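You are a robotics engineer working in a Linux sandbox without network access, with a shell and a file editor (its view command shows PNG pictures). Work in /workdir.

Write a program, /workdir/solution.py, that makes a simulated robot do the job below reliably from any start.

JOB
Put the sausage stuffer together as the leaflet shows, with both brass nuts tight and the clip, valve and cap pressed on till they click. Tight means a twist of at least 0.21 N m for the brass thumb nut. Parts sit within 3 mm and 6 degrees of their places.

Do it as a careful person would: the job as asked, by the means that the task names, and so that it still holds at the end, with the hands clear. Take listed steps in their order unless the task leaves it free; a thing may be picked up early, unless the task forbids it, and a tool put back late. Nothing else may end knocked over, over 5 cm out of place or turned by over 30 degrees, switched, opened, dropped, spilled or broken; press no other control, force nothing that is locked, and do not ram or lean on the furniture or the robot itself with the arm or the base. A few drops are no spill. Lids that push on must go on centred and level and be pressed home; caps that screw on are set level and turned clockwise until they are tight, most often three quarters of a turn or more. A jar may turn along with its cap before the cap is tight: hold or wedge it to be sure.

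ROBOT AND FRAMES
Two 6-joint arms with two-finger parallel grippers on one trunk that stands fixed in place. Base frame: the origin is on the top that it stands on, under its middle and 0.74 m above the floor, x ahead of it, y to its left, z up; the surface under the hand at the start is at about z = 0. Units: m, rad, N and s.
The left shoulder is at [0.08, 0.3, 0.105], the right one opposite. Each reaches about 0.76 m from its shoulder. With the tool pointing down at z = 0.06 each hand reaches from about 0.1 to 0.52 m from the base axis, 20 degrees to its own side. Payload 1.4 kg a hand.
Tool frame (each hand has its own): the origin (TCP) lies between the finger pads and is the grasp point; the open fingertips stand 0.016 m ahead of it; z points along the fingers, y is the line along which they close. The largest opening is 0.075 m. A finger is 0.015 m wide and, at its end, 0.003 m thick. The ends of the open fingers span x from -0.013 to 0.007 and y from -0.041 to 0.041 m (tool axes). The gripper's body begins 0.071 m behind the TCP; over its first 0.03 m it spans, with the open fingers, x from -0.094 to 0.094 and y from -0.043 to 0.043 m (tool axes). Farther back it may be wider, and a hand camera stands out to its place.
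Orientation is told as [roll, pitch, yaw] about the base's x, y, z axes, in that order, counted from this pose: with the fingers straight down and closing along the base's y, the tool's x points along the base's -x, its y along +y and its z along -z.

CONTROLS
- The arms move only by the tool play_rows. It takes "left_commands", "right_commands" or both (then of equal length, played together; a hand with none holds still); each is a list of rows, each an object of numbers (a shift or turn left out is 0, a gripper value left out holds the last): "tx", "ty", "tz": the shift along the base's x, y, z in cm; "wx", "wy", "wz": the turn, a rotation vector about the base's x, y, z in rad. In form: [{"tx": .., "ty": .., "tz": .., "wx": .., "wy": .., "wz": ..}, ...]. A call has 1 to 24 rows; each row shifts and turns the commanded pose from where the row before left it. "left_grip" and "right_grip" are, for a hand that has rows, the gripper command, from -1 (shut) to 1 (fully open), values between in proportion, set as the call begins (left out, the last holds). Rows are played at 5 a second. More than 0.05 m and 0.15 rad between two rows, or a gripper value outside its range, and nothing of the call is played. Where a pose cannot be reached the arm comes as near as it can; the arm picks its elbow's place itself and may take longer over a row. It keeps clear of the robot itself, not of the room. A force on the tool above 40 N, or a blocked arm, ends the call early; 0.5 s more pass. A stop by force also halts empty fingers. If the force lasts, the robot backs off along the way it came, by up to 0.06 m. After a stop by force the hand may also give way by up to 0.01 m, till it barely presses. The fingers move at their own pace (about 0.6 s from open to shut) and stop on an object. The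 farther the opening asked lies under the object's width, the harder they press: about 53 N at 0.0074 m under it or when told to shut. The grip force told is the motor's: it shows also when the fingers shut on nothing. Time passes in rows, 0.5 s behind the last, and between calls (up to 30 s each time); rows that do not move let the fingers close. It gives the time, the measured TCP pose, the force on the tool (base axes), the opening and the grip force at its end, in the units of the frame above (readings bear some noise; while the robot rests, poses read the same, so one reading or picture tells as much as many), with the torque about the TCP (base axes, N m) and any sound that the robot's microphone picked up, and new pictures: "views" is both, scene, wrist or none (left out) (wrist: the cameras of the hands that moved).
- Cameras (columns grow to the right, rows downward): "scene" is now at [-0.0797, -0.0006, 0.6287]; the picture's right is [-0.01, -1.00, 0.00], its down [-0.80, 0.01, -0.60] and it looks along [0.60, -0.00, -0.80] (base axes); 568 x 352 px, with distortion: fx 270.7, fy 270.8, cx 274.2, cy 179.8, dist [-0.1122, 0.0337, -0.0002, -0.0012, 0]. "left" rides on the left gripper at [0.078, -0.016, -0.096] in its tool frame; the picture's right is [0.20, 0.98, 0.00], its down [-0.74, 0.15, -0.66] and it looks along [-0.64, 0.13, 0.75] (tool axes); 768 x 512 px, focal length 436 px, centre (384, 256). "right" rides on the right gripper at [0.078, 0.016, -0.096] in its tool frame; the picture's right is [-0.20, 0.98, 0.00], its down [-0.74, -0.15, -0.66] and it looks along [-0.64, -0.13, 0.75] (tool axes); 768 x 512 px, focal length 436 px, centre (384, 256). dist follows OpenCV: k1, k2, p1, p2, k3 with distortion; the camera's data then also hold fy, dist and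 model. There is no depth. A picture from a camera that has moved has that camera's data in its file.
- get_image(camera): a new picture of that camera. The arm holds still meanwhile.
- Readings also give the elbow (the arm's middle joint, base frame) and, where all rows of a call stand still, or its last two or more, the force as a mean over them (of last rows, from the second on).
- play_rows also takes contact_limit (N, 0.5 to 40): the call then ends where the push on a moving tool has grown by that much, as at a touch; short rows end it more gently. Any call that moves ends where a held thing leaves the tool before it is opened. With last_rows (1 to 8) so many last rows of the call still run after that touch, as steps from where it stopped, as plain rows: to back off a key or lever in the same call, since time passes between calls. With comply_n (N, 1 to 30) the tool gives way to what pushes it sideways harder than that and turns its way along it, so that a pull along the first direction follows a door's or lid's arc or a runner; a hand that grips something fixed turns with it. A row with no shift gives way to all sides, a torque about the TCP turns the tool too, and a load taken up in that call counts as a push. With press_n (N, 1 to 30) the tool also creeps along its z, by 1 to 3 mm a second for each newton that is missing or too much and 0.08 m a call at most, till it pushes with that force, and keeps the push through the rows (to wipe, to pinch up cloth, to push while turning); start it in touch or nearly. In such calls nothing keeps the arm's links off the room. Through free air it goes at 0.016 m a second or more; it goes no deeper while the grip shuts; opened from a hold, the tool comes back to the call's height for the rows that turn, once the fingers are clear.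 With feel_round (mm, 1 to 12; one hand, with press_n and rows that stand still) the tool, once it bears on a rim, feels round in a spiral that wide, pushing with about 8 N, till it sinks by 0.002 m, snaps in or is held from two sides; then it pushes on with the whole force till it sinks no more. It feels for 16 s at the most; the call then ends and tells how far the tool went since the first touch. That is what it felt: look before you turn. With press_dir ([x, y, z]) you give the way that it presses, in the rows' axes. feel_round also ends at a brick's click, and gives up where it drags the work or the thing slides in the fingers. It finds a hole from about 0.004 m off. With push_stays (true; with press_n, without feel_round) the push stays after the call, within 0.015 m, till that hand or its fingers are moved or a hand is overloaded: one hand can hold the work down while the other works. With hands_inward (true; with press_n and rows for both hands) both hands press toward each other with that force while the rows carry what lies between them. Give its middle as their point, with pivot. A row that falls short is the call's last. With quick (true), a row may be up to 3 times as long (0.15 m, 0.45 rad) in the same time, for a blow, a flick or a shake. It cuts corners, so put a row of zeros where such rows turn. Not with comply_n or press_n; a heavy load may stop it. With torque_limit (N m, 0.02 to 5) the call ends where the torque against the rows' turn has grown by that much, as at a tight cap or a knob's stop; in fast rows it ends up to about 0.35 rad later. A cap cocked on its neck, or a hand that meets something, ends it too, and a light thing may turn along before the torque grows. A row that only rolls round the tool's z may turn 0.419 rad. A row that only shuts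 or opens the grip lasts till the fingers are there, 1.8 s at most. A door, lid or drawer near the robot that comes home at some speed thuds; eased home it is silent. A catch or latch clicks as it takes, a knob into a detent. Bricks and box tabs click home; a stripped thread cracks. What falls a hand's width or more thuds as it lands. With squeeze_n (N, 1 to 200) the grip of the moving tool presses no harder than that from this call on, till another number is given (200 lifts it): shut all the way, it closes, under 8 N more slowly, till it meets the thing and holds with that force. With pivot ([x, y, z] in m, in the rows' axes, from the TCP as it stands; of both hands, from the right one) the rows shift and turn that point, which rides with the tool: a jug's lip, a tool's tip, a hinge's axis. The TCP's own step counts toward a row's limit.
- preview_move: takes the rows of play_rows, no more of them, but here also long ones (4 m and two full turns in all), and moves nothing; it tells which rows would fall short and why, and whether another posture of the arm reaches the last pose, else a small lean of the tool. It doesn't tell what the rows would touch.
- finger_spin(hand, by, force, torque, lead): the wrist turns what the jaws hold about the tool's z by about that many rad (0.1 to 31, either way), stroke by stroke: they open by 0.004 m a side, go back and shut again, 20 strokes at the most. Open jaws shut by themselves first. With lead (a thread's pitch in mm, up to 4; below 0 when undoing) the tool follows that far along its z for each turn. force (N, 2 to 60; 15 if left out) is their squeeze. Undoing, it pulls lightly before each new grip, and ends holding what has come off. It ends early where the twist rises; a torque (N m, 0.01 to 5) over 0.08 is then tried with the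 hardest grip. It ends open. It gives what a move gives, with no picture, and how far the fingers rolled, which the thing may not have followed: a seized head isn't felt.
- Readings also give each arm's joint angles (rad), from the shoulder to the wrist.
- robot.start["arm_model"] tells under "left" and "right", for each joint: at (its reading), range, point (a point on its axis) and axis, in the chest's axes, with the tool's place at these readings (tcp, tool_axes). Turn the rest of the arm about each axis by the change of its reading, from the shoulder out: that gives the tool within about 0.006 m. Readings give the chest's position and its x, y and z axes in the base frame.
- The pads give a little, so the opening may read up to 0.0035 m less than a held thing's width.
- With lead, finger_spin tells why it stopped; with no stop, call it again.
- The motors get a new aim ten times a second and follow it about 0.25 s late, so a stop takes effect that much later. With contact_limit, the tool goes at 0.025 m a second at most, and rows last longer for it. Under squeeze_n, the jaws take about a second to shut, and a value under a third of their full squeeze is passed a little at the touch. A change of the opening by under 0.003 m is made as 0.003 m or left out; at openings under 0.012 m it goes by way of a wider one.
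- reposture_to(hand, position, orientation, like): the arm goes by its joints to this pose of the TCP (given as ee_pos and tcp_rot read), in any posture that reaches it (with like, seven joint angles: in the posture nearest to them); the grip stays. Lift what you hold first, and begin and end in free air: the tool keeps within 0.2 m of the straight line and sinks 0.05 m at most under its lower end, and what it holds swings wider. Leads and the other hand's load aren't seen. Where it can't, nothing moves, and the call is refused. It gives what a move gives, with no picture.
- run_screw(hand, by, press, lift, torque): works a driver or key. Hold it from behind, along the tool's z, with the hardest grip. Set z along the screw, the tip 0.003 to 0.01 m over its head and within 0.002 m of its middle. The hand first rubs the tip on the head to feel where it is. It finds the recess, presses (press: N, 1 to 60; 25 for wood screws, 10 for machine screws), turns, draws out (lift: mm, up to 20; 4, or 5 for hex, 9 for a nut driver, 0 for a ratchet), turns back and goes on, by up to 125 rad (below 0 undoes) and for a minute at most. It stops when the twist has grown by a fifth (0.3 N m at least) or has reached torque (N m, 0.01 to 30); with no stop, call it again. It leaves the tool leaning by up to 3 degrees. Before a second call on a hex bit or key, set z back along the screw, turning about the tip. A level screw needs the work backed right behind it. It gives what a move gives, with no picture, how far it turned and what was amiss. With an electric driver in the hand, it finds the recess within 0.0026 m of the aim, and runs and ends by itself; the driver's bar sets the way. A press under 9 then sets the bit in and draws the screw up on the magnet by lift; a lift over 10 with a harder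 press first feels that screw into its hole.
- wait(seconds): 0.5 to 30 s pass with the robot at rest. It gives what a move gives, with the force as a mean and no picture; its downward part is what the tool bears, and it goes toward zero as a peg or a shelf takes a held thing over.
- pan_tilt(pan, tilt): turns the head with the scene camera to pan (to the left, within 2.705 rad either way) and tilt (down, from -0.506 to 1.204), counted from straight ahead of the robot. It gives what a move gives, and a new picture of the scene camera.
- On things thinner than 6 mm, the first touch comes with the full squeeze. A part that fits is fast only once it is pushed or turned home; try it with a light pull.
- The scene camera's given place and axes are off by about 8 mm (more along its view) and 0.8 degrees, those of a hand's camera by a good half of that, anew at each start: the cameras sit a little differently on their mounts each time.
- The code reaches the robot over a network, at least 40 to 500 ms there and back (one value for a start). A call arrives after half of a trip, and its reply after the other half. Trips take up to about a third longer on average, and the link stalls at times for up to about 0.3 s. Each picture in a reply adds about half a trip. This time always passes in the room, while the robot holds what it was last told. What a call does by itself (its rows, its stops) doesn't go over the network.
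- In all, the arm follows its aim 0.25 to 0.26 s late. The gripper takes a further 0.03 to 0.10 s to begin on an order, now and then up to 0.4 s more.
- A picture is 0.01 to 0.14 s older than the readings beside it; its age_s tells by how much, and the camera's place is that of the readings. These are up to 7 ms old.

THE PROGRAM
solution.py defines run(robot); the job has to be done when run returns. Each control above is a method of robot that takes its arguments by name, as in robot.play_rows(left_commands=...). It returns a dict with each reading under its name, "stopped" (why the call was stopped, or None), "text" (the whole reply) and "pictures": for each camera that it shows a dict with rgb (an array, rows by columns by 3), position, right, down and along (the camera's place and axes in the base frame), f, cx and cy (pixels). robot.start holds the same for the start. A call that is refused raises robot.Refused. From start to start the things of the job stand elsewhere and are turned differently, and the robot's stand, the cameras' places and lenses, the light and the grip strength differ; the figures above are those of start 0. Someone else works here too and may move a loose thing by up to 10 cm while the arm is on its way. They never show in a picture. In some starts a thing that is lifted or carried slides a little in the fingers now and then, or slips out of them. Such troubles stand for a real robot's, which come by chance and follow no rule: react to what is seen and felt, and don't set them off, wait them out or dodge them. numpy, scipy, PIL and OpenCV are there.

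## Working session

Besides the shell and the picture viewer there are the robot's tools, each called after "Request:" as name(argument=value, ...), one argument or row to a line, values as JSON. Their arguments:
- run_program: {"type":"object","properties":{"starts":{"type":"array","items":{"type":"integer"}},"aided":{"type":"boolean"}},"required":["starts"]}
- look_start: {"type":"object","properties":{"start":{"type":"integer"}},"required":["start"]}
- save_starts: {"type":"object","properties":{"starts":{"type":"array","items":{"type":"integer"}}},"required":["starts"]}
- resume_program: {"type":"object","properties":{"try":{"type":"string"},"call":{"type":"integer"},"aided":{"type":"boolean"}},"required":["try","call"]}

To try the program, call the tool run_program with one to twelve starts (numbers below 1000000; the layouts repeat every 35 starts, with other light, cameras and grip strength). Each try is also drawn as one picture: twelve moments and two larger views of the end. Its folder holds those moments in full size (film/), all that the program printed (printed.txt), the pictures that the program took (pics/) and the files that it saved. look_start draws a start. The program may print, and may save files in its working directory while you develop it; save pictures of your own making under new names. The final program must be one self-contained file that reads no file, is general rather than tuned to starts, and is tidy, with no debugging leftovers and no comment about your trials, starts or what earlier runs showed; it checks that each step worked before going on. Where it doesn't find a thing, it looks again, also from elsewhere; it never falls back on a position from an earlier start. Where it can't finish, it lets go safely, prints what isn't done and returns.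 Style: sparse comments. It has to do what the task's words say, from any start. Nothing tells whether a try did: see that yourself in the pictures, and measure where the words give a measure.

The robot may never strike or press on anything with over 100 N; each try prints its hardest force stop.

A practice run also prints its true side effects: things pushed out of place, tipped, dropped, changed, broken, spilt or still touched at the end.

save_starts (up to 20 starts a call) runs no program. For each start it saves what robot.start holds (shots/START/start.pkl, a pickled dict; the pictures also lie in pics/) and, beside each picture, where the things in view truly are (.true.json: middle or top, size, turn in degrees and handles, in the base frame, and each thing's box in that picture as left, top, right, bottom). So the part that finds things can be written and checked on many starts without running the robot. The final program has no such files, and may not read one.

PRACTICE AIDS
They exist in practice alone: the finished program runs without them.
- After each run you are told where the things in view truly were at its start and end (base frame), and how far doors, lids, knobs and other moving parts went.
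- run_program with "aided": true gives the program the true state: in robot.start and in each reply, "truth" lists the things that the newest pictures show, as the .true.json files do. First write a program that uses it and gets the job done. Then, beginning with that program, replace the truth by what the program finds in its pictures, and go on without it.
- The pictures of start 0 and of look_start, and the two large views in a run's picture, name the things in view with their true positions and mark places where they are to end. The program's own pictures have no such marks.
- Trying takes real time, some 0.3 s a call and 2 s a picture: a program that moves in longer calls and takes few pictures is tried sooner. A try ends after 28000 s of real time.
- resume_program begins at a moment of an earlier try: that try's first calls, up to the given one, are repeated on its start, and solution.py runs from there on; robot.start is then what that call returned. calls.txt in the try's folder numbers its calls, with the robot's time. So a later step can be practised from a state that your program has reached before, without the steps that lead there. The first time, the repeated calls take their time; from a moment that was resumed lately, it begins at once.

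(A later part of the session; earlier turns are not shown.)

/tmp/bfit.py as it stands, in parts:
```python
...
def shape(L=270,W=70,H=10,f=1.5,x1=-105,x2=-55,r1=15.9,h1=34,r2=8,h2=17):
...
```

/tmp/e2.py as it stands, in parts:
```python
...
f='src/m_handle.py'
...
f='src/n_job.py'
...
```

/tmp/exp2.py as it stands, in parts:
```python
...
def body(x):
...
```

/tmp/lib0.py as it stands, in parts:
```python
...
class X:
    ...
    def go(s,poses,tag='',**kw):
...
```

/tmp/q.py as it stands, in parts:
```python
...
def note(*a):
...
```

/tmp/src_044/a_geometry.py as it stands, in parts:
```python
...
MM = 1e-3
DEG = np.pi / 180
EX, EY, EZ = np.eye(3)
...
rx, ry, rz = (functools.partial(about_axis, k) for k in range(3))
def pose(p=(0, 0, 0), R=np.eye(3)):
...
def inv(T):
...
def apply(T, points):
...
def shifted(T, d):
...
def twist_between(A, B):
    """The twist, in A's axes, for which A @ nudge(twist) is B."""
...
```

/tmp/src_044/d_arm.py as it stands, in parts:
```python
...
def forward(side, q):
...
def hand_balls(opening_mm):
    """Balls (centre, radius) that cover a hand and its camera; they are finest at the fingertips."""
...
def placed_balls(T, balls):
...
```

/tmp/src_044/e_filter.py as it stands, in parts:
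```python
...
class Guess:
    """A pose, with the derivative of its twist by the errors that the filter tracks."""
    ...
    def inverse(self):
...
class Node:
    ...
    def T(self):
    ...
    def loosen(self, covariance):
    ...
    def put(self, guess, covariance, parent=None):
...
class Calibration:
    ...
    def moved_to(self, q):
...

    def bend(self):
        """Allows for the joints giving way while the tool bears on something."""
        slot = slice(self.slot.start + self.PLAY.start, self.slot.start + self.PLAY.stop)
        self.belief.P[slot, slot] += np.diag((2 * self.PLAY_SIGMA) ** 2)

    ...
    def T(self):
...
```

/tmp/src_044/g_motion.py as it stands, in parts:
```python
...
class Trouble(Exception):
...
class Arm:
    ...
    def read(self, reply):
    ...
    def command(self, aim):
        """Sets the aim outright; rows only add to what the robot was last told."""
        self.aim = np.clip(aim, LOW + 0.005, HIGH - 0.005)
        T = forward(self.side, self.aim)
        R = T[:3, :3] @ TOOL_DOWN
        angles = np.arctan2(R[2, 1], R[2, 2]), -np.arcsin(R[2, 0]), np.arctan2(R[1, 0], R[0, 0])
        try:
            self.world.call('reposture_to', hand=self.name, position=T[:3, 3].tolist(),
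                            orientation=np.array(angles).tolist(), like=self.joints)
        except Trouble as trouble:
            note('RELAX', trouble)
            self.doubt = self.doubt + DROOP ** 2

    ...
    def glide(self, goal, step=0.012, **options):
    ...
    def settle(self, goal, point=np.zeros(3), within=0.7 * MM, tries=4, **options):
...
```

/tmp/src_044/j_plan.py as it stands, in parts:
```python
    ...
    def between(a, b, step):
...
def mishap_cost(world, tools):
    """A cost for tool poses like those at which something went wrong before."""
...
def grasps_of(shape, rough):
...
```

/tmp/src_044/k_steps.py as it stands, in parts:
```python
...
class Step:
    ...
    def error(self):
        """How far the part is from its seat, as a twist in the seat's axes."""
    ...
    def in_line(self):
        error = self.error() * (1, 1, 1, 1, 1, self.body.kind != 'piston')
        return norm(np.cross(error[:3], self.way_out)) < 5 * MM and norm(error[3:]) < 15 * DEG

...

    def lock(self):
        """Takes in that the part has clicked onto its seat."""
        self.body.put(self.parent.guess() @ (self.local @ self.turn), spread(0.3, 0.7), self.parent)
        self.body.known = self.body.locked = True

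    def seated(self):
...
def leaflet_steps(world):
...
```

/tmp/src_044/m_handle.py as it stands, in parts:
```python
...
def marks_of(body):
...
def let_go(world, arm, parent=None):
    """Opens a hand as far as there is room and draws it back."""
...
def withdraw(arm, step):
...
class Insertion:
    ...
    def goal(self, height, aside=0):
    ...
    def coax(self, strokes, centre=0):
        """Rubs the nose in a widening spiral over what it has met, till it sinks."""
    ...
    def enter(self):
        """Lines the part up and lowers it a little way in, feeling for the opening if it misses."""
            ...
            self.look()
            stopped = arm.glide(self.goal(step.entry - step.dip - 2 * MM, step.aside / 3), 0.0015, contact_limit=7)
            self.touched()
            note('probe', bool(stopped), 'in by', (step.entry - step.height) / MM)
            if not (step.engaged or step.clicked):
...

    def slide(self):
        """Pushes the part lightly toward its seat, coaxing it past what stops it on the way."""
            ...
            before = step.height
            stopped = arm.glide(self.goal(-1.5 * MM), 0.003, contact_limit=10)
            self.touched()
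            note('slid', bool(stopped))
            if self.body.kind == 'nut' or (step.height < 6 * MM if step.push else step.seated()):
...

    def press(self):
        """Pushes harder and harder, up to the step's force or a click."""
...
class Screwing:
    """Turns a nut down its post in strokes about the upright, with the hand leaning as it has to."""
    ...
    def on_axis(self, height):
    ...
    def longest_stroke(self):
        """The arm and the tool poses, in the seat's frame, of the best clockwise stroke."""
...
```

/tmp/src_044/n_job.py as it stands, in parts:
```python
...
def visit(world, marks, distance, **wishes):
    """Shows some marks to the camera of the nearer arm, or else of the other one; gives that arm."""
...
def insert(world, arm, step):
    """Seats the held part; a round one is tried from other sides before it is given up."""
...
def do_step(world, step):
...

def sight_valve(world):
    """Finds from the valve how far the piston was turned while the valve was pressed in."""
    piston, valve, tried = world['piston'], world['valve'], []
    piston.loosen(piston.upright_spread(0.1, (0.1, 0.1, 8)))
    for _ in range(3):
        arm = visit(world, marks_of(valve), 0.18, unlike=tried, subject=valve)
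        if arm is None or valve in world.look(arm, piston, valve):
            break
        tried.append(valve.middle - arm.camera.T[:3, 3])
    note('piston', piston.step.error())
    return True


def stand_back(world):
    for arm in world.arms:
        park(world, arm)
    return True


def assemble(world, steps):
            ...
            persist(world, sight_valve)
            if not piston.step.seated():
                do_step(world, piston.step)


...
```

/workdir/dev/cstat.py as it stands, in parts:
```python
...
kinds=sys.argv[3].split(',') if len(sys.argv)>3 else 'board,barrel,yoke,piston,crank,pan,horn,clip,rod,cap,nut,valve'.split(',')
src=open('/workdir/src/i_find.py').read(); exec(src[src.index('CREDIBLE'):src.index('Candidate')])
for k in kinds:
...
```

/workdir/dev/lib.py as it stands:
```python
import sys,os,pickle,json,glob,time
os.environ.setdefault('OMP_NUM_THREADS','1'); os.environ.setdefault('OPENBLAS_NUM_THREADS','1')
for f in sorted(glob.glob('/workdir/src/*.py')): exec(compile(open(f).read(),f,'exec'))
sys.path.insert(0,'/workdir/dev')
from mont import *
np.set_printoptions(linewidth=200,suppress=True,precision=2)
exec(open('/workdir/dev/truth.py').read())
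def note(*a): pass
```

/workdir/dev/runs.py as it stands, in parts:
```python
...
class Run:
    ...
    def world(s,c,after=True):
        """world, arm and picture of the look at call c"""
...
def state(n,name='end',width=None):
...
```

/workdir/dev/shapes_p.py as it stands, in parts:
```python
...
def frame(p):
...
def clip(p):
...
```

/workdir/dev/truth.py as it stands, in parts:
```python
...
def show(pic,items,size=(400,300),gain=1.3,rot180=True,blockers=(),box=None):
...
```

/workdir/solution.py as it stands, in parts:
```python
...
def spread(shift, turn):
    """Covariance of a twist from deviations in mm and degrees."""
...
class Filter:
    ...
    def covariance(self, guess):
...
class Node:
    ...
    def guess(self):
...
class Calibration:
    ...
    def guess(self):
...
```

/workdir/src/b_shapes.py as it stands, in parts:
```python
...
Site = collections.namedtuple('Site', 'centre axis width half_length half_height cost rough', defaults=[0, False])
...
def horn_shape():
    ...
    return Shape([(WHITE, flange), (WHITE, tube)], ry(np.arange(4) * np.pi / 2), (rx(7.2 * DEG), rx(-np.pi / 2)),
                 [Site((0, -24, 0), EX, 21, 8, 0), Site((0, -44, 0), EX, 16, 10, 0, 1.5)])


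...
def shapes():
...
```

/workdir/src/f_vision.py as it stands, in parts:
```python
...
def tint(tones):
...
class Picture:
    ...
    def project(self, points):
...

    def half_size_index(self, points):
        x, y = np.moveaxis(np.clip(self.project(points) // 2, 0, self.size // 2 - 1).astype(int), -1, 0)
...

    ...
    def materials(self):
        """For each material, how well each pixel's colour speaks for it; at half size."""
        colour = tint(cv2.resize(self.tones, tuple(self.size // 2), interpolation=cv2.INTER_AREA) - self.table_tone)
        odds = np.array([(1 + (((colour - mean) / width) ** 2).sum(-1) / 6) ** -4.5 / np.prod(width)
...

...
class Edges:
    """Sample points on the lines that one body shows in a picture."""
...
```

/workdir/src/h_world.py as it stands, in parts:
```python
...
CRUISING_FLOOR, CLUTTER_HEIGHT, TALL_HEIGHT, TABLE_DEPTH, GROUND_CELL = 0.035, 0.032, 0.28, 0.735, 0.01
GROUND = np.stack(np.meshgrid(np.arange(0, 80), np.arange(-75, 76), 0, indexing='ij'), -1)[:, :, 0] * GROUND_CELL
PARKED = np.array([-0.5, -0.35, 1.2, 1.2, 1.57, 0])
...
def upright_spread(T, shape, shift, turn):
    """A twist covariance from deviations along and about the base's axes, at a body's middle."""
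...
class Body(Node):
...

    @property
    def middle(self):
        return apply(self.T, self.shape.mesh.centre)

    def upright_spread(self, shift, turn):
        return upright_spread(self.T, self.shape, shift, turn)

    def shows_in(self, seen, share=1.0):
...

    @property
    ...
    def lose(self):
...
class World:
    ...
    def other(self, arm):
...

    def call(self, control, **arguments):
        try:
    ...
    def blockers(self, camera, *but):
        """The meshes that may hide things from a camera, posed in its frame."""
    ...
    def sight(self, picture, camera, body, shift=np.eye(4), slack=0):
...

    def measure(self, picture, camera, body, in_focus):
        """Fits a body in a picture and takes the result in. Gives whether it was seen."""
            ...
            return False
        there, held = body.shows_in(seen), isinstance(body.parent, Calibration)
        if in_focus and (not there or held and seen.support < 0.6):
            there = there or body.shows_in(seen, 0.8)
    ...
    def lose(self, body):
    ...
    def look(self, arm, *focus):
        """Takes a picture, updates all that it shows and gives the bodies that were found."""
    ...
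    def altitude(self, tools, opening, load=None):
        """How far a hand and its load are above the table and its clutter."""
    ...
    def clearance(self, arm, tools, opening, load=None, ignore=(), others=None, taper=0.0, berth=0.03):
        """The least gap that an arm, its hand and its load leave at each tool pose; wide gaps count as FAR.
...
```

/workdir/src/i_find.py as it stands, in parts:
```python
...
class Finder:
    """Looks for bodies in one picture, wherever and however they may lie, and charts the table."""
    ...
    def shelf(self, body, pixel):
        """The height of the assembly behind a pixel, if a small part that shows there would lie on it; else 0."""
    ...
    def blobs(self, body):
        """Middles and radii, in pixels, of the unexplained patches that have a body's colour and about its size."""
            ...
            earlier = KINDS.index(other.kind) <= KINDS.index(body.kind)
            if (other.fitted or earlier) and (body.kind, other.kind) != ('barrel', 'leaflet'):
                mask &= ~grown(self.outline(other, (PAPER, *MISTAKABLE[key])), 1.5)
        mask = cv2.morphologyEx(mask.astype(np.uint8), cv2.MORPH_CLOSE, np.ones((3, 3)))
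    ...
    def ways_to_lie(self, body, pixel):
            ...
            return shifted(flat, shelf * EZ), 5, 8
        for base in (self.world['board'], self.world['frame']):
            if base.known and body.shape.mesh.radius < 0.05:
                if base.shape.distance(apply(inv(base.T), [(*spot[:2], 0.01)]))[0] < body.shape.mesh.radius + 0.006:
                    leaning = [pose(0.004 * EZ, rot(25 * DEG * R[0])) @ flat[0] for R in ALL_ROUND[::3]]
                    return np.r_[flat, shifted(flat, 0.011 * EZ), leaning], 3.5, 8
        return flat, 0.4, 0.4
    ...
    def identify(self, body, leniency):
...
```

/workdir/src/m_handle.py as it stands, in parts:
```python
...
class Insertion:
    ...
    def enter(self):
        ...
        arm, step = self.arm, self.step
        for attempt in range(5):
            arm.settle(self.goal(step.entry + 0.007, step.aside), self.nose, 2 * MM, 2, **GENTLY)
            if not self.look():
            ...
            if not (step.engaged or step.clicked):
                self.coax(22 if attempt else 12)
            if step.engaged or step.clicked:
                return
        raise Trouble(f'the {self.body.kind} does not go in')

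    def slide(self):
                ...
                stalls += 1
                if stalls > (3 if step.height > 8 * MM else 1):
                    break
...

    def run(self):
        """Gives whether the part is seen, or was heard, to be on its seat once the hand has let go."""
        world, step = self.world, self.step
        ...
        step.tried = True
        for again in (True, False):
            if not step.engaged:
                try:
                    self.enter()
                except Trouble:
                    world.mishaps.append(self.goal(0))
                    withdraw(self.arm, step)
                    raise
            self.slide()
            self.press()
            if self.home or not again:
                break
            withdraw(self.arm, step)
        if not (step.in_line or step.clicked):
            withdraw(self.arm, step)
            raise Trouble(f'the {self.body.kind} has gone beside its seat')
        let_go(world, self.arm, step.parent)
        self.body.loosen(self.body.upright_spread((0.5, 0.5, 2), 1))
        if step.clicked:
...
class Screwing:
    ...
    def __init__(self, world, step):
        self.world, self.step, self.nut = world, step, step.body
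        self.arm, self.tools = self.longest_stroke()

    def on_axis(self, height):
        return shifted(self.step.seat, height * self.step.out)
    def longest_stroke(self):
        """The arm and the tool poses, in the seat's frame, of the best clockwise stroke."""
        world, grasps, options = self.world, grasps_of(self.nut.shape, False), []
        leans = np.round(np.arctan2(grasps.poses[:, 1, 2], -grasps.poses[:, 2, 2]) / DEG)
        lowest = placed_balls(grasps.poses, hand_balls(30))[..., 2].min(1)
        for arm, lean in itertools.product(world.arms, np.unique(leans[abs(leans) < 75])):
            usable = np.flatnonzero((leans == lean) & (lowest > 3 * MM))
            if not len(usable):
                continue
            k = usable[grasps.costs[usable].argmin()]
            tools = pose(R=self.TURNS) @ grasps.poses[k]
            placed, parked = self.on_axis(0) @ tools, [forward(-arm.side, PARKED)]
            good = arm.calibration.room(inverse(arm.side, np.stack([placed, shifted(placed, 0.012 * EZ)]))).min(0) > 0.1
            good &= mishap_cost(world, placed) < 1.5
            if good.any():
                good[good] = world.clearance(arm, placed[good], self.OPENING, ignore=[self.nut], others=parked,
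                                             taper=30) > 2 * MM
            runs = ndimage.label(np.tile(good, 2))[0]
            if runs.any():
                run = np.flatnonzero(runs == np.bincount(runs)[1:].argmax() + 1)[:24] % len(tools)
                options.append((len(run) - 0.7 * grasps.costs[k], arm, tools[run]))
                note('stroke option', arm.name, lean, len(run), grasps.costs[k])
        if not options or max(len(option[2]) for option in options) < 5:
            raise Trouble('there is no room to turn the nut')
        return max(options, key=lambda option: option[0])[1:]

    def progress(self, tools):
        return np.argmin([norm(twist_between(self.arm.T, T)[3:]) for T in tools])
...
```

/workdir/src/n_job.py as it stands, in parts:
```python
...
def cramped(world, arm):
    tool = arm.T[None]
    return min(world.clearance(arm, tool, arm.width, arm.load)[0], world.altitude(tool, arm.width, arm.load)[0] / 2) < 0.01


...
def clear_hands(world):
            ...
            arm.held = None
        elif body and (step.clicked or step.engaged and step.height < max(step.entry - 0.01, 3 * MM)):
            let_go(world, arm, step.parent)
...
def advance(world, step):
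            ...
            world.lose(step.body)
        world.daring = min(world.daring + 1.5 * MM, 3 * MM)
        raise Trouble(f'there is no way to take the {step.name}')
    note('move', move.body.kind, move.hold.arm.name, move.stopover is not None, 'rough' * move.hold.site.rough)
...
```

```bash
cd /workdir; cat > /tmp/e.py <<'E'
import sys; sys.path.insert(0,'dev'); from sub import *
sub('b_shapes.py',"Site((0, -44, 0), EX, 16, 10, 0, 1.5)])","Site((0, -44, 0), EX, 16, 10, 0, 1.5)], lean=150)")
sub('k_steps.py','''        error = self.error() * (1, 1, 1, 1, 1, self.body.kind != 'piston')
''','''        error = self.error() * (1, 0.4 if self.parent.kind == 'piston' else 1, 1, 1, 1, self.body.kind != 'piston')
''','''    def lock(self):''','''    @property
    def captive(self):
        """Whether the part is far enough in to stay there when it is let go."""
        return self.engaged and (self.entry < 0.02 or self.height < self.entry - 0.01)

    def lock(self):''')
sub('n_job.py',"(step.clicked or step.engaged and step.height < max(step.entry - 0.01, 3 * MM))","(step.clicked or step.captive)")
sub('m_handle.py','''                self.coax(22 if attempt else 12)
''','''                self.coax(22 if attempt else 12)
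            if self.body.kind == 'valve' and step.in_line and not step.engaged:
                self.press()
''',"        for attempt in range(5):\n            arm.settle(self.goal(step.entry + 0.007","        for attempt in range(3):\n            arm.settle(self.goal(step.entry + 0.007",
"if stalls > (3 if step.height > 8 * MM else 1):","if stalls > (3 if step.height > 8 * MM and self.body.kind != 'horn' else 1) or not step.engaged:",
'''        for again in (True, False):
            if not step.engaged:
                try:
                    self.enter()
                except Trouble:
                    world.mishaps.append(self.goal(0))
                    withdraw(self.arm, step)
                    raise
            self.slide()
            self.press()
            if self.home or not again:
                break
            withdraw(self.arm, step)
        if not (step.in_line or step.clicked):
            withdraw(self.arm, step)
            raise Trouble(f'the {self.body.kind} has gone beside its seat')
        let_go(world, self.arm, step.parent)
''','''        try:
            self.drive()
        except Trouble:
            world.mishaps.append(self.goal(0))
            if not (step.clicked or step.captive):
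                withdraw(self.arm, step)
            raise
        let_go(world, self.arm, step.parent)
''',
'''    def run(self):
        """Gives whether the part is seen''','''    def drive(self):
        """Takes the part as far in as it goes; one that stays stuck in spite of a new grip is started afresh."""
        step = self.step
        if step.engaged:
            self.slide()
            self.press()
            if self.home:
                return
            withdraw(self.arm, step)
        self.enter()
        self.slide()
        self.press()
        if not (self.home or step.captive):
            raise Trouble(f'the {self.body.kind} jams')

    def run(self):
        """Gives whether the part is seen''')
between('m_handle.py','''        world, grasps, options = self.world, grasps_of(self.nut.shape, False), []''','''    def progress''',
'''        world, grasps, options = self.world, grasps_of(self.nut.shape, False), []
        lowest = placed_balls(grasps.poses, hand_balls(30))[..., 2].min(1)
        usable = (lowest > 3 * MM) & (grasps.costs < 2) & (grasps.poses[:, 2, 2] < -0.3)
        for arm, k in itertools.product(world.arms, np.flatnonzero(usable)):
            tools = pose(R=self.TURNS) @ grasps.poses[k]
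            placed, parked = self.on_axis(0) @ tools, [forward(-arm.side, PARKED)]
            room = arm.calibration.room(inverse(arm.side, np.stack([placed, shifted(placed, 0.012 * EZ)]))).min(0)
            good = (room > 0.1 - 20 * world.daring) & (mishap_cost(world, placed) < 1.5 + 1000 * world.daring)
            if good.any():
                good[good] = world.clearance(arm, placed[good], self.OPENING, ignore=[self.nut], others=parked,
                                             taper=30) > 2 * MM - world.daring / 2
            runs = ndimage.label(np.tile(good, 2))[0]
            run = np.flatnonzero(runs == np.bincount(runs, good.tolist() * 2).argmax())[:24] % len(tools)
            if runs.any() and len(run) > 3:
                options.append((len(run) - 2.5 * grasps.costs[k], arm, tools[run]))
                note('stroke option', arm.name, grasps.poses[k, 2, 2], len(run), grasps.costs[k]) if options[-1][0] >= max(o[0] for o in options) else None
        if not options:
            world.dare()
            raise Trouble('there is no room to turn the nut')
        return max(options, key=lambda option: option[0])[1:]

''')
sub('n_job.py',"        world.daring = min(world.daring + 1.5 * MM, 3 * MM)\n","        world.dare()\n")
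sub('h_world.py','''    def call(self, control''','''    def dare(self):
        """Makes do with less room from now on."""
        self.daring = min(self.daring + 1.5 * MM, 3 * MM)

    def call(self, control''',
'''        there, held = body.shows_in(seen), isinstance(body.parent, Calibration)
''','''        if body.kind == 'frame' and camera is not self.head and seen.length > 500 and not body.shows_in(seen):
            seen = self.regain(picture, camera, body) or seen
        there, held = body.shows_in(seen), isinstance(body.parent, Calibration)
''',
'''    def measure(self, picture''','''    def regain(self, picture, camera, frame):
        """Sights the frame as if it or the arm had been knocked, and keeps that doubt only if it then shows well."""
        before = self.belief.P.copy()
        camera.parent.bend(6)
        frame.loosen(frame.upright_spread((3, 3, 0.1), (0.1, 0.1, 2)))
        seen = self.sight(picture, camera, frame)
        note('      regain', 'frame', seen, False, True)
        if seen and seen.support > 0.55 and frame.shows_in(seen):
            return seen
        self.belief.P = before
        return None

    def measure(self, picture''')
sub('e_filter.py',"def bend(self):","def bend(self, times=2):","(2 * self.PLAY_SIGMA) ** 2","(times * self.PLAY_SIGMA) ** 2")
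E
python3 /tmp/e.py; cat > /tmp/a.py <<'E'
exec(open('/workdir/dev/runs.py').read())
from multiprocessing import Pool
def job(n):
    R=Run('44.'+n); out=[]
    cs=[int(m[1]) for m in re.finditer(r'#(\d+) \d+s +MISSED frame sup \S+ col \S+ len (\d+)',open(R.d+'/log.txt').read()) if int(m[2])>500]
    cs=[c for c in cs if c in R.looks]
    for c in cs[::max(len(cs)//14,1)]:
        w,arm,pic=R.world(c,False); f=w['frame']
        arm.moved_to(pic.told @ inv(arm.told_mount))
        s0=w.sight(pic,arm.camera,f); T0=inv(arm.camera.T)@f.T
        if f.shows_in(s0): continue
        s1=w.regain(pic,arm.camera,f)
        out.append('%s #%d %s sup %.2f len %d sur %.0f -> %s'%(n,c,arm.name,s0.support,s0.length,s0.surprise,s1 and 'sup %.2f sur %.0f %s'%(s1.support,s1.surprise,(twist_between(T0,s1.T)/([MM]*3+[DEG]*3)).round(1))))
    return out
with Pool(2) as P:
    for out in P.imap(job,['380','362','366','372','373','377','382','387']): print('\n'.join(out),flush=True)
E
time python3 /tmp/a.py
```

```text
380 #737 right sup 0.23 len 1129 sur 1 -> sup 0.77 sur 1 [-2.9 -2.7  1.1  0.   0.1  0.6]
380 #1645 right sup 0.82 len 1064 sur 33 -> sup 0.82 sur 0 [-1.6 -1.4  1.   0.1  0.1  0.4]
380 #2788 left sup 0.23 len 1253 sur 1 -> sup 0.68 sur 10 [  3.2  -2.9 -10.5  -0.9   0.8  -1.2]
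380 #3423 left sup 0.22 len 1486 sur 2 -> None
380 #3539 left sup 0.16 len 763 sur 4 -> None
380 #3565 left sup 0.05 len 684 sur 0 -> None
380 #3601 left sup 0.08 len 658 sur 0 -> None
380 #3621 left sup 0.07 len 674 sur 0 -> None
380 #3642 left sup 0.07 len 666 sur 3 -> None
380 #3663 left sup 0.07 len 667 sur 3 -> None
380 #3733 left sup 0.18 len 936 sur 12 -> None
380 #3771 left sup 0.14 len 1432 sur 3 -> None
380 #3835 left sup 0.25 len 1491 sur 11 -> None
380 #3909 left sup 0.23 len 1507 sur 4 -> None
380 #3969 left sup 0.27 len 1079 sur 8 -> None

366 #607 left sup 0.48 len 1495 sur 2 -> None
366 #612 left sup 0.48 len 1521 sur 0 -> None
372 #521 left sup 0.50 len 1322 sur 3 -> None

377 #483 left sup 0.49 len 975 sur 3 -> None
377 #487 left sup 0.45 len 1276 sur 2 -> None
377 #491 left sup 0.46 len 1575 sur 7 -> None
377 #496 left sup 0.45 len 1615 sur 6 -> None
377 #566 right sup 0.38 len 1379 sur 13 -> sup 0.68 sur 0 [-1.8  0.8  0.2  0.1  0.  -0.3]
377 #630 right sup 0.35 len 1293 sur 6 -> sup 0.69 sur 0 [-1.5  1.3 -0.7 -0.   0.1 -0.2]
382 #634 right sup 0.53 len 1236 sur 0 -> None
387 #326 left sup 0.42 len 784 sur 5 -> sup 0.57 sur 4 [ 2.3 -5.6  1.4 -0.4 -0.7 -0. ]
387 #647 right sup 0.69 len 1468 sur 32 -> sup 0.75 sur 1 [-1.7 -1.5  2.8  0.3  0.2  0.1]
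387 #1302 right sup 0.39 len 876 sur 1 -> sup 0.69 sur 1 [-0.3  0.1 -5.6 -0.2 -0.6  0.4]
387 #1339 left sup 0.42 len 651 sur 1 -> None
real	0m13.861s
user	0m22.676s
sys	0m1.183s
```

```bash
cd /workdir; cat > /tmp/e.py <<'E'
import sys; sys.path.insert(0,'dev'); from sub import *
sub('m_handle.py',"if self.body.kind == 'valve' and step.in_line and not step.engaged:","if self.body.kind == 'valve' and step.in_line and step.height < step.entry - 0.3 * MM:")
sub('i_find.py','''        for base in (self.world['board'], self.world['frame']):
            if base.known and body.shape.mesh.radius < 0.05:
''','''        for base, levels in ((self.world['board'], (0, 0.011)), (self.world['frame'], (0, 0.012, 0.024))):
            if base.known and body.shape.mesh.radius < 0.06 and body.kind not in ('barrel', 'piston'):
''',"return np.r_[flat, shifted(flat, 0.011 * EZ), leaning], 3.5, 8","return np.concatenate([leaning] + [shifted(flat, level * EZ) for level in levels]), 3.5, 8")
E
python3 /tmp/e.py; grep "FOUND horn\|LOST horn\|inspect horn" runs/044_start386/log.txt | head -20; cat > /tmp/a.py <<'E'
exec(open('/workdir/dev/runs.py').read())
print({k:round(s.mesh.radius/MM) for k,s in shapes().items()})
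R=Run('44.386')
cs=[int(m[1]) for m in re.finditer(r'#(\d+) \d+s +(FOUND|LOST) horn',open(R.d+'/log.txt').read())][1:8]
ims=[]
for c in cs:
    if c not in R.looks: continue
    w,arm,pic=R.world(c); h=w['horn']; h.known=False; h.parent=None; leaflet_steps(w); h.step.tried=True; h.ghosts=[]
    t=time.time(); f=Finder(w,pic,arm.camera); f.identify(h,0)
    s=w.sight(pic,arm.camera,h) if h.known else None
    print(c,h.known,(h.middle/MM).round(),h.T[2,:3],s and (s.support,s.colour),len(h.rivals),time.time()-t)
    if h.known: ims.append(show(pic,[(h.shape.mesh,inv(arm.camera.T)@h.T)],(500,350),1.3,False,[],None))
if ims: cv2.imwrite('/tmp/m.png',np.concatenate(ims[:3],1)[...,::-1])
E
python3 /tmp/a.py
```

```text
#39 99s FOUND horn [252.62 276.78  11.95] sup 0.85 col 0.84 len 502 sur 0.0 0
#72 185s inspect horn left
#464 812s LOST horn
#937 1709s FOUND horn [341.29  50.52  31.32] sup 0.54 col 0.80 len 504 sur 10.4 0
#941 1719s inspect horn left
#942 1719s LOST horn
#2103 3947s FOUND horn [339.01  38.81  22.89] sup 0.52 col 0.88 len 314 sur 0.4 0
#2108 3963s inspect horn left
#2109 3963s LOST horn
{'frame': 159, 'barrel': 68, 'horn': 48, 'clip': 28, 'piston': 40, 'yoke': 97, 'crank': 56, 'rod': 65, 'board': 140, 'leaflet': 257, 'pan': 42, 'valve': 12, 'nut': 15, 'cap': 15}
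937 False [350.  57.  66.] [ 0.03 -0.14  0.99] None 0 1.7548809051513672
942 False [341.  50.  31.] [-0.04  0.09  1.  ] None 0 3.0638186931610107
2103 False [341.  50.  31.] [-0.04  0.09  1.  ] None 0 3.9273886680603027
2109 False [339.  39.  23.] [-0.03  0.11  0.99] None 0 3.1567702293395996
```

```bash
cd /workdir; cat > /tmp/a.py <<'E'
exec(open('/workdir/dev/runs.py').read())
R=Run('44.386'); ims=[]
def note(*a):
    if a[0]=='candidate': print('   cand sup %.2f col %.2f sur %.1f shown %.2f apart %.2f'%(a[2].support,a[2].colour,a[2].surprise,a[3],a[4]), (apply(a[5].camera.T@a[2].T,a[1].shape.mesh.centre)/MM).round()); last.append(a[2].T)
for c in (937,942,2103,2109):
    w,arm,pic=R.world(c); h=w['horn']; h.known=False; h.parent=None; leaflet_steps(w); h.step.tried=False; h.ghosts=[]; last=[]
    f=Finder(w,pic,arm.camera); print(c,[(p.round(),round(r),f.shelf(h,p)) for p,r in f.blobs(h)]); f.identify(h,0)
    px=pic.project(apply(inv(arm.camera.T),[0.341,0.05,0.031]))
    ims.append(show(pic,[(h.shape.mesh,T) for T in last[:1]],(500,400),1.3,False,[],(*(px-130),*(px+130))))
    print(pic.project(apply(inv(arm.camera.T),[0.341,0.05,0.031])))
cv2.imwrite('/tmp/m.png',np.concatenate([np.concatenate(ims[:2],1),np.concatenate(ims[2:],1)])[...,::-1])
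E
python3 /tmp/a.py
```

```text
937 [(array([171., 113.]), 13, 0)]
   cand sup 0.50 col 0.79 sur 0.5 shown 1.00 apart 1.00 [335.  54.  37.]
[192.37  86.7 ]
942 [(array([587., 310.]), 23, 0), (array([138., 207.]), 22, 0)]
   cand sup 0.34 col 0.00 sur 0.0 shown 0.10 apart 1.00 [ 429. -186.   43.]
   cand sup 0.25 col 0.92 sur 1.6 shown 0.84 apart 0.99 [307.  52.  22.]
[210.57 152.21]
2103 [(array([271., 192.]), 12, 0), (array([196., 263.]), 12, 0)]
   cand sup 0.51 col 0.87 sur 0.5 shown 0.91 apart 0.95 [339.  39.  23.]
   cand sup 0.34 col 0.79 sur 0.8 shown 0.84 apart 0.99 [316.  45.  24.]
[237.53 218.38]
2109 [(array([355., 194.]), 23, 0), (array([514., 146.]), 19, 0)]
   cand sup 0.38 col 0.37 sur 0.2 shown 0.27 apart 1.00 [376.  46.  12.]
   cand sup 0.22 col 0.65 sur 2.1 shown 1.00 apart 0.99 [306.  57.  40.]
[416.1  159.81]
```

View /tmp/m.png

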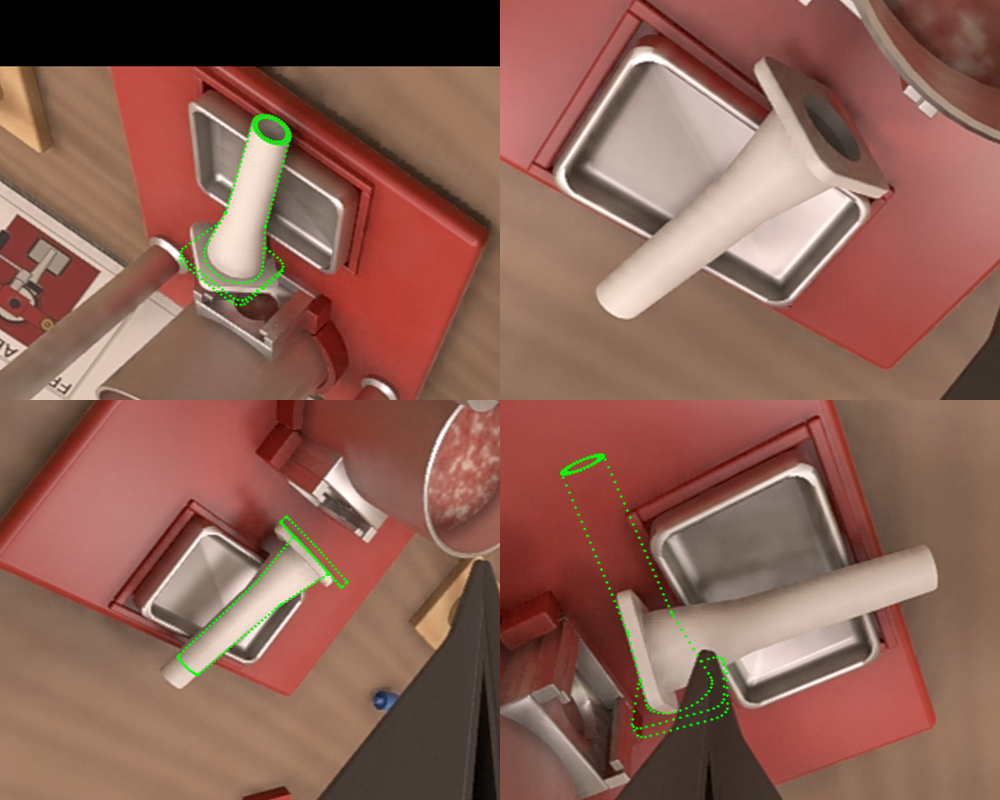

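```bash
cd /workdir; cat > /tmp/e.py <<'E'
import sys; sys.path.insert(0,'dev'); from sub import *
sub('i_find.py',"""            if (other.fitted or earlier) and (body.kind, other.kind) != ('barrel', 'leaflet'):
""","""            beneath = (body.kind, other.kind, other.fitted) in (('barrel', 'leaflet', False), ('horn', 'pan', True))
            if (other.fitted or earlier) and not beneath:
""",
'''                    return np.concatenate([leaning] + [shifted(flat, level * EZ) for level in levels]), 3.5, 8
''','''                    ways = [shifted(flat, level * EZ) for level in levels]
                    if body.kind == 'horn':
                        ways += [ways[-1][:24] @ pose(R=ry(roll * DEG) @ rx(-5 * DEG)) for roll in (-30, 30)]
                    return np.concatenate([leaning, *ways]), 3.5, 8
''')
E
python3 /tmp/e.py; python3 /tmp/a.py
```

```text
937 [(array([199.,  81.]), 38, 0)]
   cand sup 0.74 col 0.81 sur 4.2 shown 0.99 apart 1.00 [334.  54.  37.]
[192.76  86.48]
942 [(array([587., 310.]), 23, 0), (array([186., 143.]), 77, 0)]
   cand sup 0.34 col 0.00 sur 0.0 shown 0.10 apart 1.00 [ 429. -186.   43.]
   cand sup 0.52 col 0.82 sur 1.6 shown 0.33 apart 0.99 [318.  50.  11.]
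[210.57 152.21]
2103 [(array([226., 217.]), 42, 0)]
   cand sup 0.75 col 0.80 sur 2.4 shown 1.00 apart 0.99 [333.  55.  38.]
[237.4  218.34]
2109 [(array([428., 156.]), 63, 0)]
   cand sup 0.80 col 0.73 sur 3.6 shown 0.95 apart 0.99 [333.  54.  37.]
[416.15 159.8 ]
```

View /tmp/m.png

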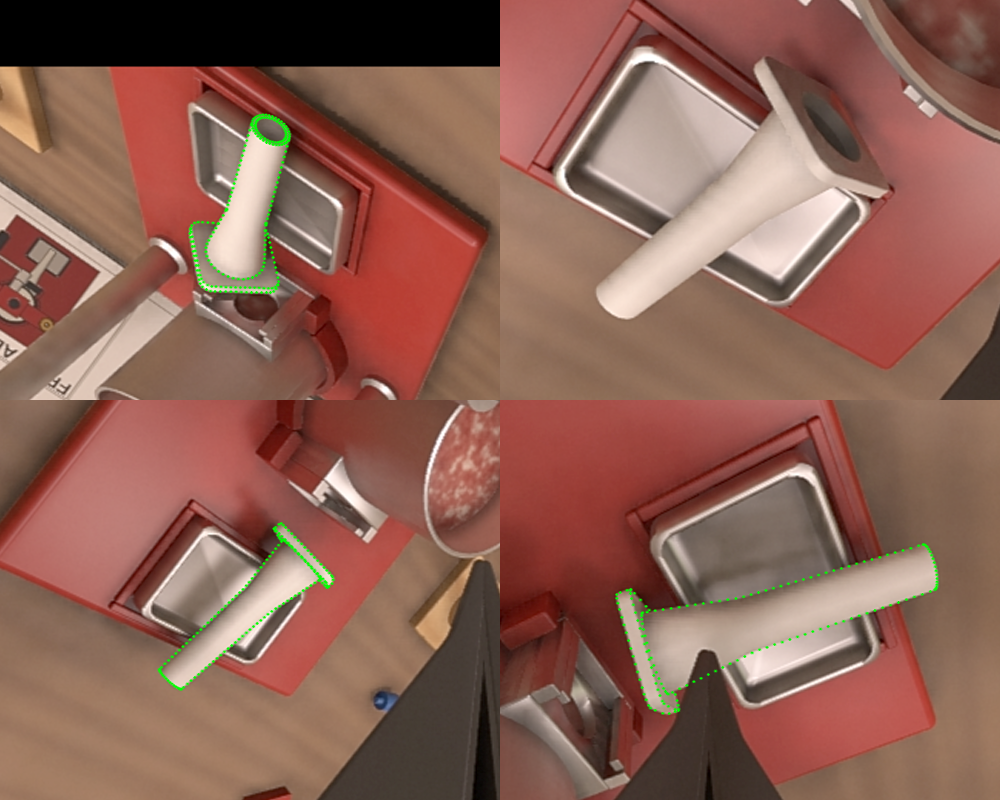

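```bash
cd /workdir; cat > /tmp/e.py <<'E'
import sys; sys.path.insert(0,'dev'); from sub import *
sub('i_find.py'," and body.kind not in ('barrel', 'piston'):",":")
between('n_job.py','def sight_valve(','def stand_back',
'''def sight_valve(world):
    """Finds how far the piston was turned or lifted while the valve was pressed in."""
    piston, valve, tried, found = world['piston'], world['valve'], [], set()
    piston.fitted = False
    piston.loosen(piston.upright_spread((0.2, 0.2, 0.7), (0.4, 0.4, 8)))
    while len(tried) < 3 and not {piston, valve} <= found:
        arm = visit(world, marks_of(valve), 0.18, unlike=tried, subject=valve)
        if arm is None:
            break
        found |= world.look(arm, piston, valve)
        tried.append(valve.middle - arm.camera.T[:3, 3])
    note('piston', piston.step.error())
    if len(tried) == 3 and piston not in found:
        world.lose(piston)
    return True


''')
sub('n_job.py','''            if not piston.step.seated():
                do_step(world, piston.step)
''','''            do_step(world, piston.step)
''')
E
python3 /tmp/e.py; cat > /tmp/a.py <<'E'
exec(open('/workdir/dev/runs.py').read())
def note(*a):
    if a[0]=='stroke option': last[:]=a
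for n,name,k in (('44.385','end',8),('44.385','first_nut',7),('44.362','first_nut',7),('44.362','second_nut',8),('44.377','first_nut',7),('44.377','second_nut',8),('44.372','first_nut',7),('44.372','second_nut',8),('44.382','second_nut',8)):
    R,w=state(n,name); step=leaflet_steps(w)[k]; last=[]; t=time.time()
    step.body.put(Guess(step.seat),0)
    s=Screwing(w,step); print(n,name,last[1:],(apply(inv(s.tools[0]),np.array([0,0,10.4*MM]))/MM).round(),'%.1fs'%(time.time()-t))
E
python3 /tmp/a.py; grep -h "stroke option" runs/044_start362/log.txt | sort -k7,7nr | head -4
```

```text
44.385 end ['left', np.float64(-0.8660254037844387), 7, np.float64(1.0592284285695803)] [ 3.  0. 12.] 0.2s
44.385 first_nut ['left', np.float64(-0.766044443118978), 18, np.float64(1.1134948979591839)] [3. 0. 9.] 0.2s
44.362 first_nut ['left', np.float64(-0.766044443118978), 19, np.float64(1.1134948979591839)] [3. 0. 9.] 0.2s
44.362 second_nut ['right', np.float64(-0.6427876096865394), 16, np.float64(1.4734948979591838)] [ 3. -0.  9.] 0.2s
44.377 first_nut ['right', np.float64(-0.8660254037844387), 17, np.float64(1.0350063775510208)] [-1.  0. 12.] 0.3s
44.377 second_nut ['right', np.float64(-0.8660254037844387), 19, np.float64(1.0592284285695803)] [ 3.  0. 12.] 0.3s
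44.372 first_nut ['left', np.float64(-0.8660254037844387), 17, np.float64(1.0350063775510208)] [-1. -0. 12.] 0.1s
44.372 second_nut ['left', np.float64(-0.9396926207859084), 13, np.float64(0.8350063775510205)] [-1. -0. 12.] 0.1s
44.382 second_nut ['right', np.float64(-0.8660254037844387), 13, np.float64(1.778498782615698)] [ 3. -0. 14.] 0.1s
#781 1401s stroke option left -40.00 19 1.11
#781 1401s stroke option left -30.00 17 1.04
#781 1401s stroke option left -50.00 16 1.47
#925 1767s stroke option right -50.00 16 1.47
```

```bash
cd /workdir; python3 - <<'E'
import sys; sys.path.insert(0,'dev'); from sub import *
sub('m_handle.py',"(grasps.costs < 2)","(grasps.costs < 1.6)")
E
./build.py final; awk 'length>120{print FILENAME": "FNR": "$0}' solution.py; cat build.py
```

```text
solution.py: 494:     """How far the balls of a hand and its arm are from the bases, the upper arm and the mast, which the robot guards."""
solution.py: 781:             maps.append(cv2.GaussianBlur(cv2.resize(g, tuple(self.size // 2), interpolation=cv2.INTER_AREA), (0, 0), 0.8))
solution.py: 1243:     cells = np.clip(np.round((points[..., :2] - GROUND[0, 0, :2]) / GROUND_CELL), 0, np.array(grid.shape) - 1).astype(int)
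solution.py: 1430:         note('rivals', body.kind, 'switched' * (seen is not own[2]), [int(way[0] - top) for way in kept[1:4]], len(body.rivals))
solution.py: 1439:         if body.parent or body.kind == 'rod' or np.trace(self.belief.covariance(guess)[:3, :3]) > body.shape.mesh.radius ** 2 / 3:
solution.py: 1465:         for body in sorted(self.known, key=lambda body: (body.kind == 'leaflet', bool(body.rivals), body.kind == 'board')):
solution.py: 1742:         shown, whole = (Edges(picture, mesh, T, *rest).length.sum() for rest in ([self.blockers(body, body.T)], [[], True]))
solution.py: 2681:         note('turned', self.progress(self.on_axis(0) @ self.tools), 'torque', self.arm.torque, 'force', self.arm.force, 'width', self.arm.width / MM)
solution.py: 2688:         note('look', self.step.error(), [t['centre'] + [t['yaw']] for t in DEV['reply'].get('truth', []) if 'nut' in t['name']])
solution.py: 2718:         self.nut.put(step.parent.guess() @ (inv(step.parent.T) @ self.on_axis(step.height)), spread(0.5, 0.5), step.parent)
solution.py: 2851:     return min(world.clearance(arm, tool, arm.width, arm.load)[0], world.altitude(tool, arm.width, arm.load)[0] / 2) < 0.01
solution.py: 3006: TN={'stuffer frame':'frame','parts board':'board','filled barrel':'barrel','drip pan':'pan','stuffing horn':'horn','horn clip':'clip','piston':'piston','air valve':'valve','gear yoke':'yoke','crank':'crank','rod cap':'cap','brass thumb nut':'nut','toothed rod':'rod','leaflet':'leaflet'}
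solution.py: 3030:         items = ('      cand', items[1].kind, items[2], 'shown', items[3], 'apart', items[4], apply(items[5].camera.T @ items[2].T, items[1].shape.mesh.centre) / MM)
solution.py: 3046:             self.start = dict(robot.start, pictures={c: robot.get_image(camera=c)['pictures'][c] for c in ('left', 'right', 'scene')})
solution.py: 3055:             DEV.setdefault('truth', {})[t['name'], t['centre'][0] > 0 and 'nut' in t['name'] and tuple(np.round(t['centre'], 2))] = t
solution.py: 3063:             odd = [t for t in reply["text"].splitlines() if not t.startswith(("stops so far", 'left_', 'right_', 'left joi', 'right joi', 'time_s', 'chest', 'head', 'every row', 'stops so far'))]
solution.py: 3072:                  grids=(world.unseen.astype(np.float16), world.clutter.astype(np.float16), world.paper), locked=[b.locked for b in world.bodies], more=[(b.rivals, b.sights[:1] + b.sights[1:][-30:], b.ghosts, b.origin) for b in world.bodies])
solution.py: 3096:                          dict(snapshot(self), P=None, grids=None, relief=before['relief']), [a.width for a in self.arms]))
solution.py: 3105:     world.belief.P, world.relief, world.head.local, DEV['calls'] = state['P'], state.get('relief', world.relief), state['head'], state['calls']
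solution.py: 3114:     for b, locked in zip(world.bodies, state.get('locked', [b.fitted and b.kind in ('clip', 'valve', 'cap') for b in world.bodies])):
solution.py: 3117:         world.unseen, world.clutter, world.paper = state['grids'][0].astype(float), state['grids'][1].astype(float), state['grids'][2]
solution.py: 3178:                 d, a = norm(b.middle - apply(Ts[0], b.shape.mesh.centre)) / MM, min(b.shape.angle_between(b.T, T) for T in Ts) / DEG
solution.py: 3199:     print('calls', DEV['calls'], 'robot %.0fs real %.0fs cpu %.0fs' % (DEV['time'], time.time() - t0, time.process_time()),
#!/usr/bin/env python3
"""build.py final | build.py [truth=1] [stop=NAME] [skip=a,b] [state=FILE] [extra=FILE]"""
import sys,glob,re,base64,zlib
src=''.join(open(f).read() for f in sorted(glob.glob('/workdir/src/*.py')))
if sys.argv[1:]==['final']:
    src=re.sub(r'^ *note\(.*\)\n','',src,flags=re.M)
    assert 'note(' not in src
else:
    cfg=dict(a.split('=',1) for a in sys.argv[1:])
    if 'skip' in cfg: cfg['skip']=cfg['skip'].split(',')
    if 'state' in cfg:
        f,=glob.glob(cfg['state']); print('resume at call',int(re.search(r'state_(\d+)',f).group(1)),f)
        cfg['state']=base64.b64encode(zlib.compress(open(f,'rb').read())).decode()
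    t=open('/workdir/dev/truth.py').read(); t=t[:t.index('def show')]
    src+='\n\nCONFIG=%r\n'%cfg+t+open('/workdir/dev/hooks.py').read()
    if 'extra' in cfg: src+=open(cfg['extra']).read()
compile(src,'solution.py','exec'); open('/workdir/solution.py','w').write(src)Traceback (most recent call last):
  File "/workdir/./build.py", line 7, in <module>
    assert 'note(' not in src
           ^^^^^^^^^^^^^^^^^^
AssertionError
```

```bash
cd /workdir; python3 - <<'E'
import sys; sys.path.insert(0,'dev'); from sub import *
sub('m_handle.py',"""                note('stroke option', arm.name, grasps.poses[k, 2, 2], len(run), grasps.costs[k]) if options[-1][0] >= max(o[0] for o in options) else None
""","",
"""        self.arm, self.tools = self.longest_stroke()
""","""        self.arm, self.tools = self.longest_stroke()
        note('stroke', self.arm.name, len(self.tools), self.tools[0, 2, 2])
""",
"""        self.nut.put(step.parent.guess() @ (inv(step.parent.T) @ self.on_axis(step.height)), spread(0.5, 0.5), step.parent)
""","""        self.nut.put(step.parent.guess() @ shifted(step.local, step.height * EZ), spread(0.5, 0.5), step.parent)
""")
sub('d_arm.py','"""How far the balls of a hand and its arm are from the bases, the upper arm and the mast, which the robot guards."""','"""How far a hand and its arm are from the bases, the upper arm and the mast, which the robot guards."""')
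sub('f_vision.py','''            maps.append(cv2.GaussianBlur(cv2.resize(g, tuple(self.size // 2), interpolation=cv2.INTER_AREA), (0, 0), 0.8))
''','''            maps.append(cv2.GaussianBlur(self.halved(g), (0, 0), 0.8))
''',"tint(cv2.resize(self.tones, tuple(self.size // 2), interpolation=cv2.INTER_AREA) - self.table_tone)","tint(self.halved(self.tones) - self.table_tone)",
'''    def half_size_index(''','''    def halved(self, image):
        return cv2.resize(image, tuple(self.size // 2), interpolation=cv2.INTER_AREA)

    def half_size_index(''')
sub('h_world.py','''    cells = np.clip(np.round((points[..., :2] - GROUND[0, 0, :2]) / GROUND_CELL), 0, np.array(grid.shape) - 1).astype(int)
''','''    cells = np.round((points[..., :2] - GROUND[0, 0, :2]) / GROUND_CELL).astype(int)
    cells = np.clip(cells, 0, np.array(grid.shape) - 1)
''','''        if body.parent or body.kind == 'rod' or np.trace(self.belief.covariance(guess)[:3, :3]) > body.shape.mesh.radius ** 2 / 3:
''','''        vague = np.trace(self.belief.covariance(guess)[:3, :3]) > body.shape.mesh.radius ** 2 / 3
        if body.parent or body.kind == 'rod' or vague:
''',"for body in sorted(self.known, key=lambda body: (body.kind == 'leaflet', bool(body.rivals), body.kind == 'board')):","for body in sorted(self.known, key=lambda b: (b.kind == 'leaflet', bool(b.rivals), b.kind == 'board')):")
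sub('i_find.py','''        shown, whole = (Edges(picture, mesh, T, *rest).length.sum() for rest in ([self.blockers(body, body.T)], [[], True]))
        if shown < 0.55 * whole or norm''','''        shown, whole = Edges(picture, mesh, T, self.blockers(body, body.T)), Edges(picture, mesh, T, [], True)
        if shown.length.sum() < 0.55 * whole.length.sum() or norm''')
sub('n_job.py','''    tool = arm.T[None]
    return min(world.clearance(arm, tool, arm.width, arm.load)[0], world.altitude(tool, arm.width, arm.load)[0] / 2) < 0.01
''','''    hand = arm.T[None], arm.width, arm.load
    return world.clearance(arm, *hand)[0] < 0.01 or world.altitude(*hand)[0] < 0.02
''')
E
./build.py final; awk 'length>120{print FILENAME": "FNR": "$0}' solution.py; wc -l solution.py; cat > dev/undef.py <<'E'
"""names that the final file uses but never defines, and ones that it defines but never uses"""
import ast,builtins,re,collections
s=open('/workdir/solution.py').read(); t=ast.parse(s)
stored=set(dir(builtins)); loaded=set()
for n in ast.walk(t):
    if isinstance(n,ast.Name): (loaded if isinstance(n.ctx,ast.Load) else stored).add(n.id)
    elif isinstance(n,(ast.FunctionDef,ast.ClassDef)): stored.add(n.name)
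    elif isinstance(n,ast.arg): stored.add(n.arg)
    elif isinstance(n,ast.alias): stored.add((n.asname or n.name).split('.')[0])
    elif isinstance(n,ast.ExceptHandler) and n.name: stored.add(n.name)
print('undefined',loaded-stored)
words=collections.Counter(re.findall(r'\w+',s))
print('once',[w for w in stored-set(dir(builtins)) if words[w]==1],[n.attr for n in ast.walk(t) if isinstance(n,ast.Attribute) and isinstance(n.ctx,ast.Store) and words[n.attr]==1])
for f in ast.walk(t):
    if isinstance(f,ast.FunctionDef):
        st={n.id for n in ast.walk(f) if isinstance(n,ast.Name) and isinstance(n.ctx,ast.Store)}|{n.name for n in ast.walk(f) if isinstance(n,ast.ExceptHandler) and n.name}|{a.arg for a in f.args.args}
        ld={n.id for n in ast.walk(f) if isinstance(n,ast.Name) and isinstance(n.ctx,ast.Load)}
        if st-ld-{'_','self'}: print('unused in',f.name,st-ld-{'_','self'})
E
python3 dev/undef.py
```

```text
3045 solution.py
undefined set()
once ['__getitem__', '__matmul__'] []
unused in go_and_see {'trouble'}
unused in insert {'trouble'}
unused in command {'trouble'}
unused in enter {'stopped'}
unused in slide {'stopped'}
```

```bash
cd /workdir; python3 - <<'E'
import sys; sys.path.insert(0,'dev'); from sub import *
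sub('m_handle.py',"""        except Trouble as trouble:
            note('no view', trouble)
""","""        except Trouble:
            note('no view', __import__('sys').exc_info()[1])
""","            stopped = arm.glide(self.goal(step.entry - step.dip","            arm.glide(self.goal(step.entry - step.dip","note('probe', bool(stopped), 'in by'","note('probe', 'in by'",
"            stopped = arm.glide(self.goal(-1.5 * MM)","            arm.glide(self.goal(-1.5 * MM)","note('slid', bool(stopped))","note('slid', step.height / MM)")
sub('n_job.py',"""        except Trouble as trouble:
            note('TROUBLE in hand', trouble)
""","""        except Trouble:
            note('TROUBLE in hand', __import__('sys').exc_info()[1])
""")
sub('g_motion.py',"""        except Trouble as trouble:
            note('RELAX', trouble)
""","""        except Trouble:
            note('RELAX', __import__('sys').exc_info()[1])
""")
E
./build.py final; python3 dev/undef.py; cp solution.py /workdir/dev/final_candidate.py; ./build.py setbacks=12
```

```text
undefined set()
once ['__getitem__', '__matmul__'] []
```

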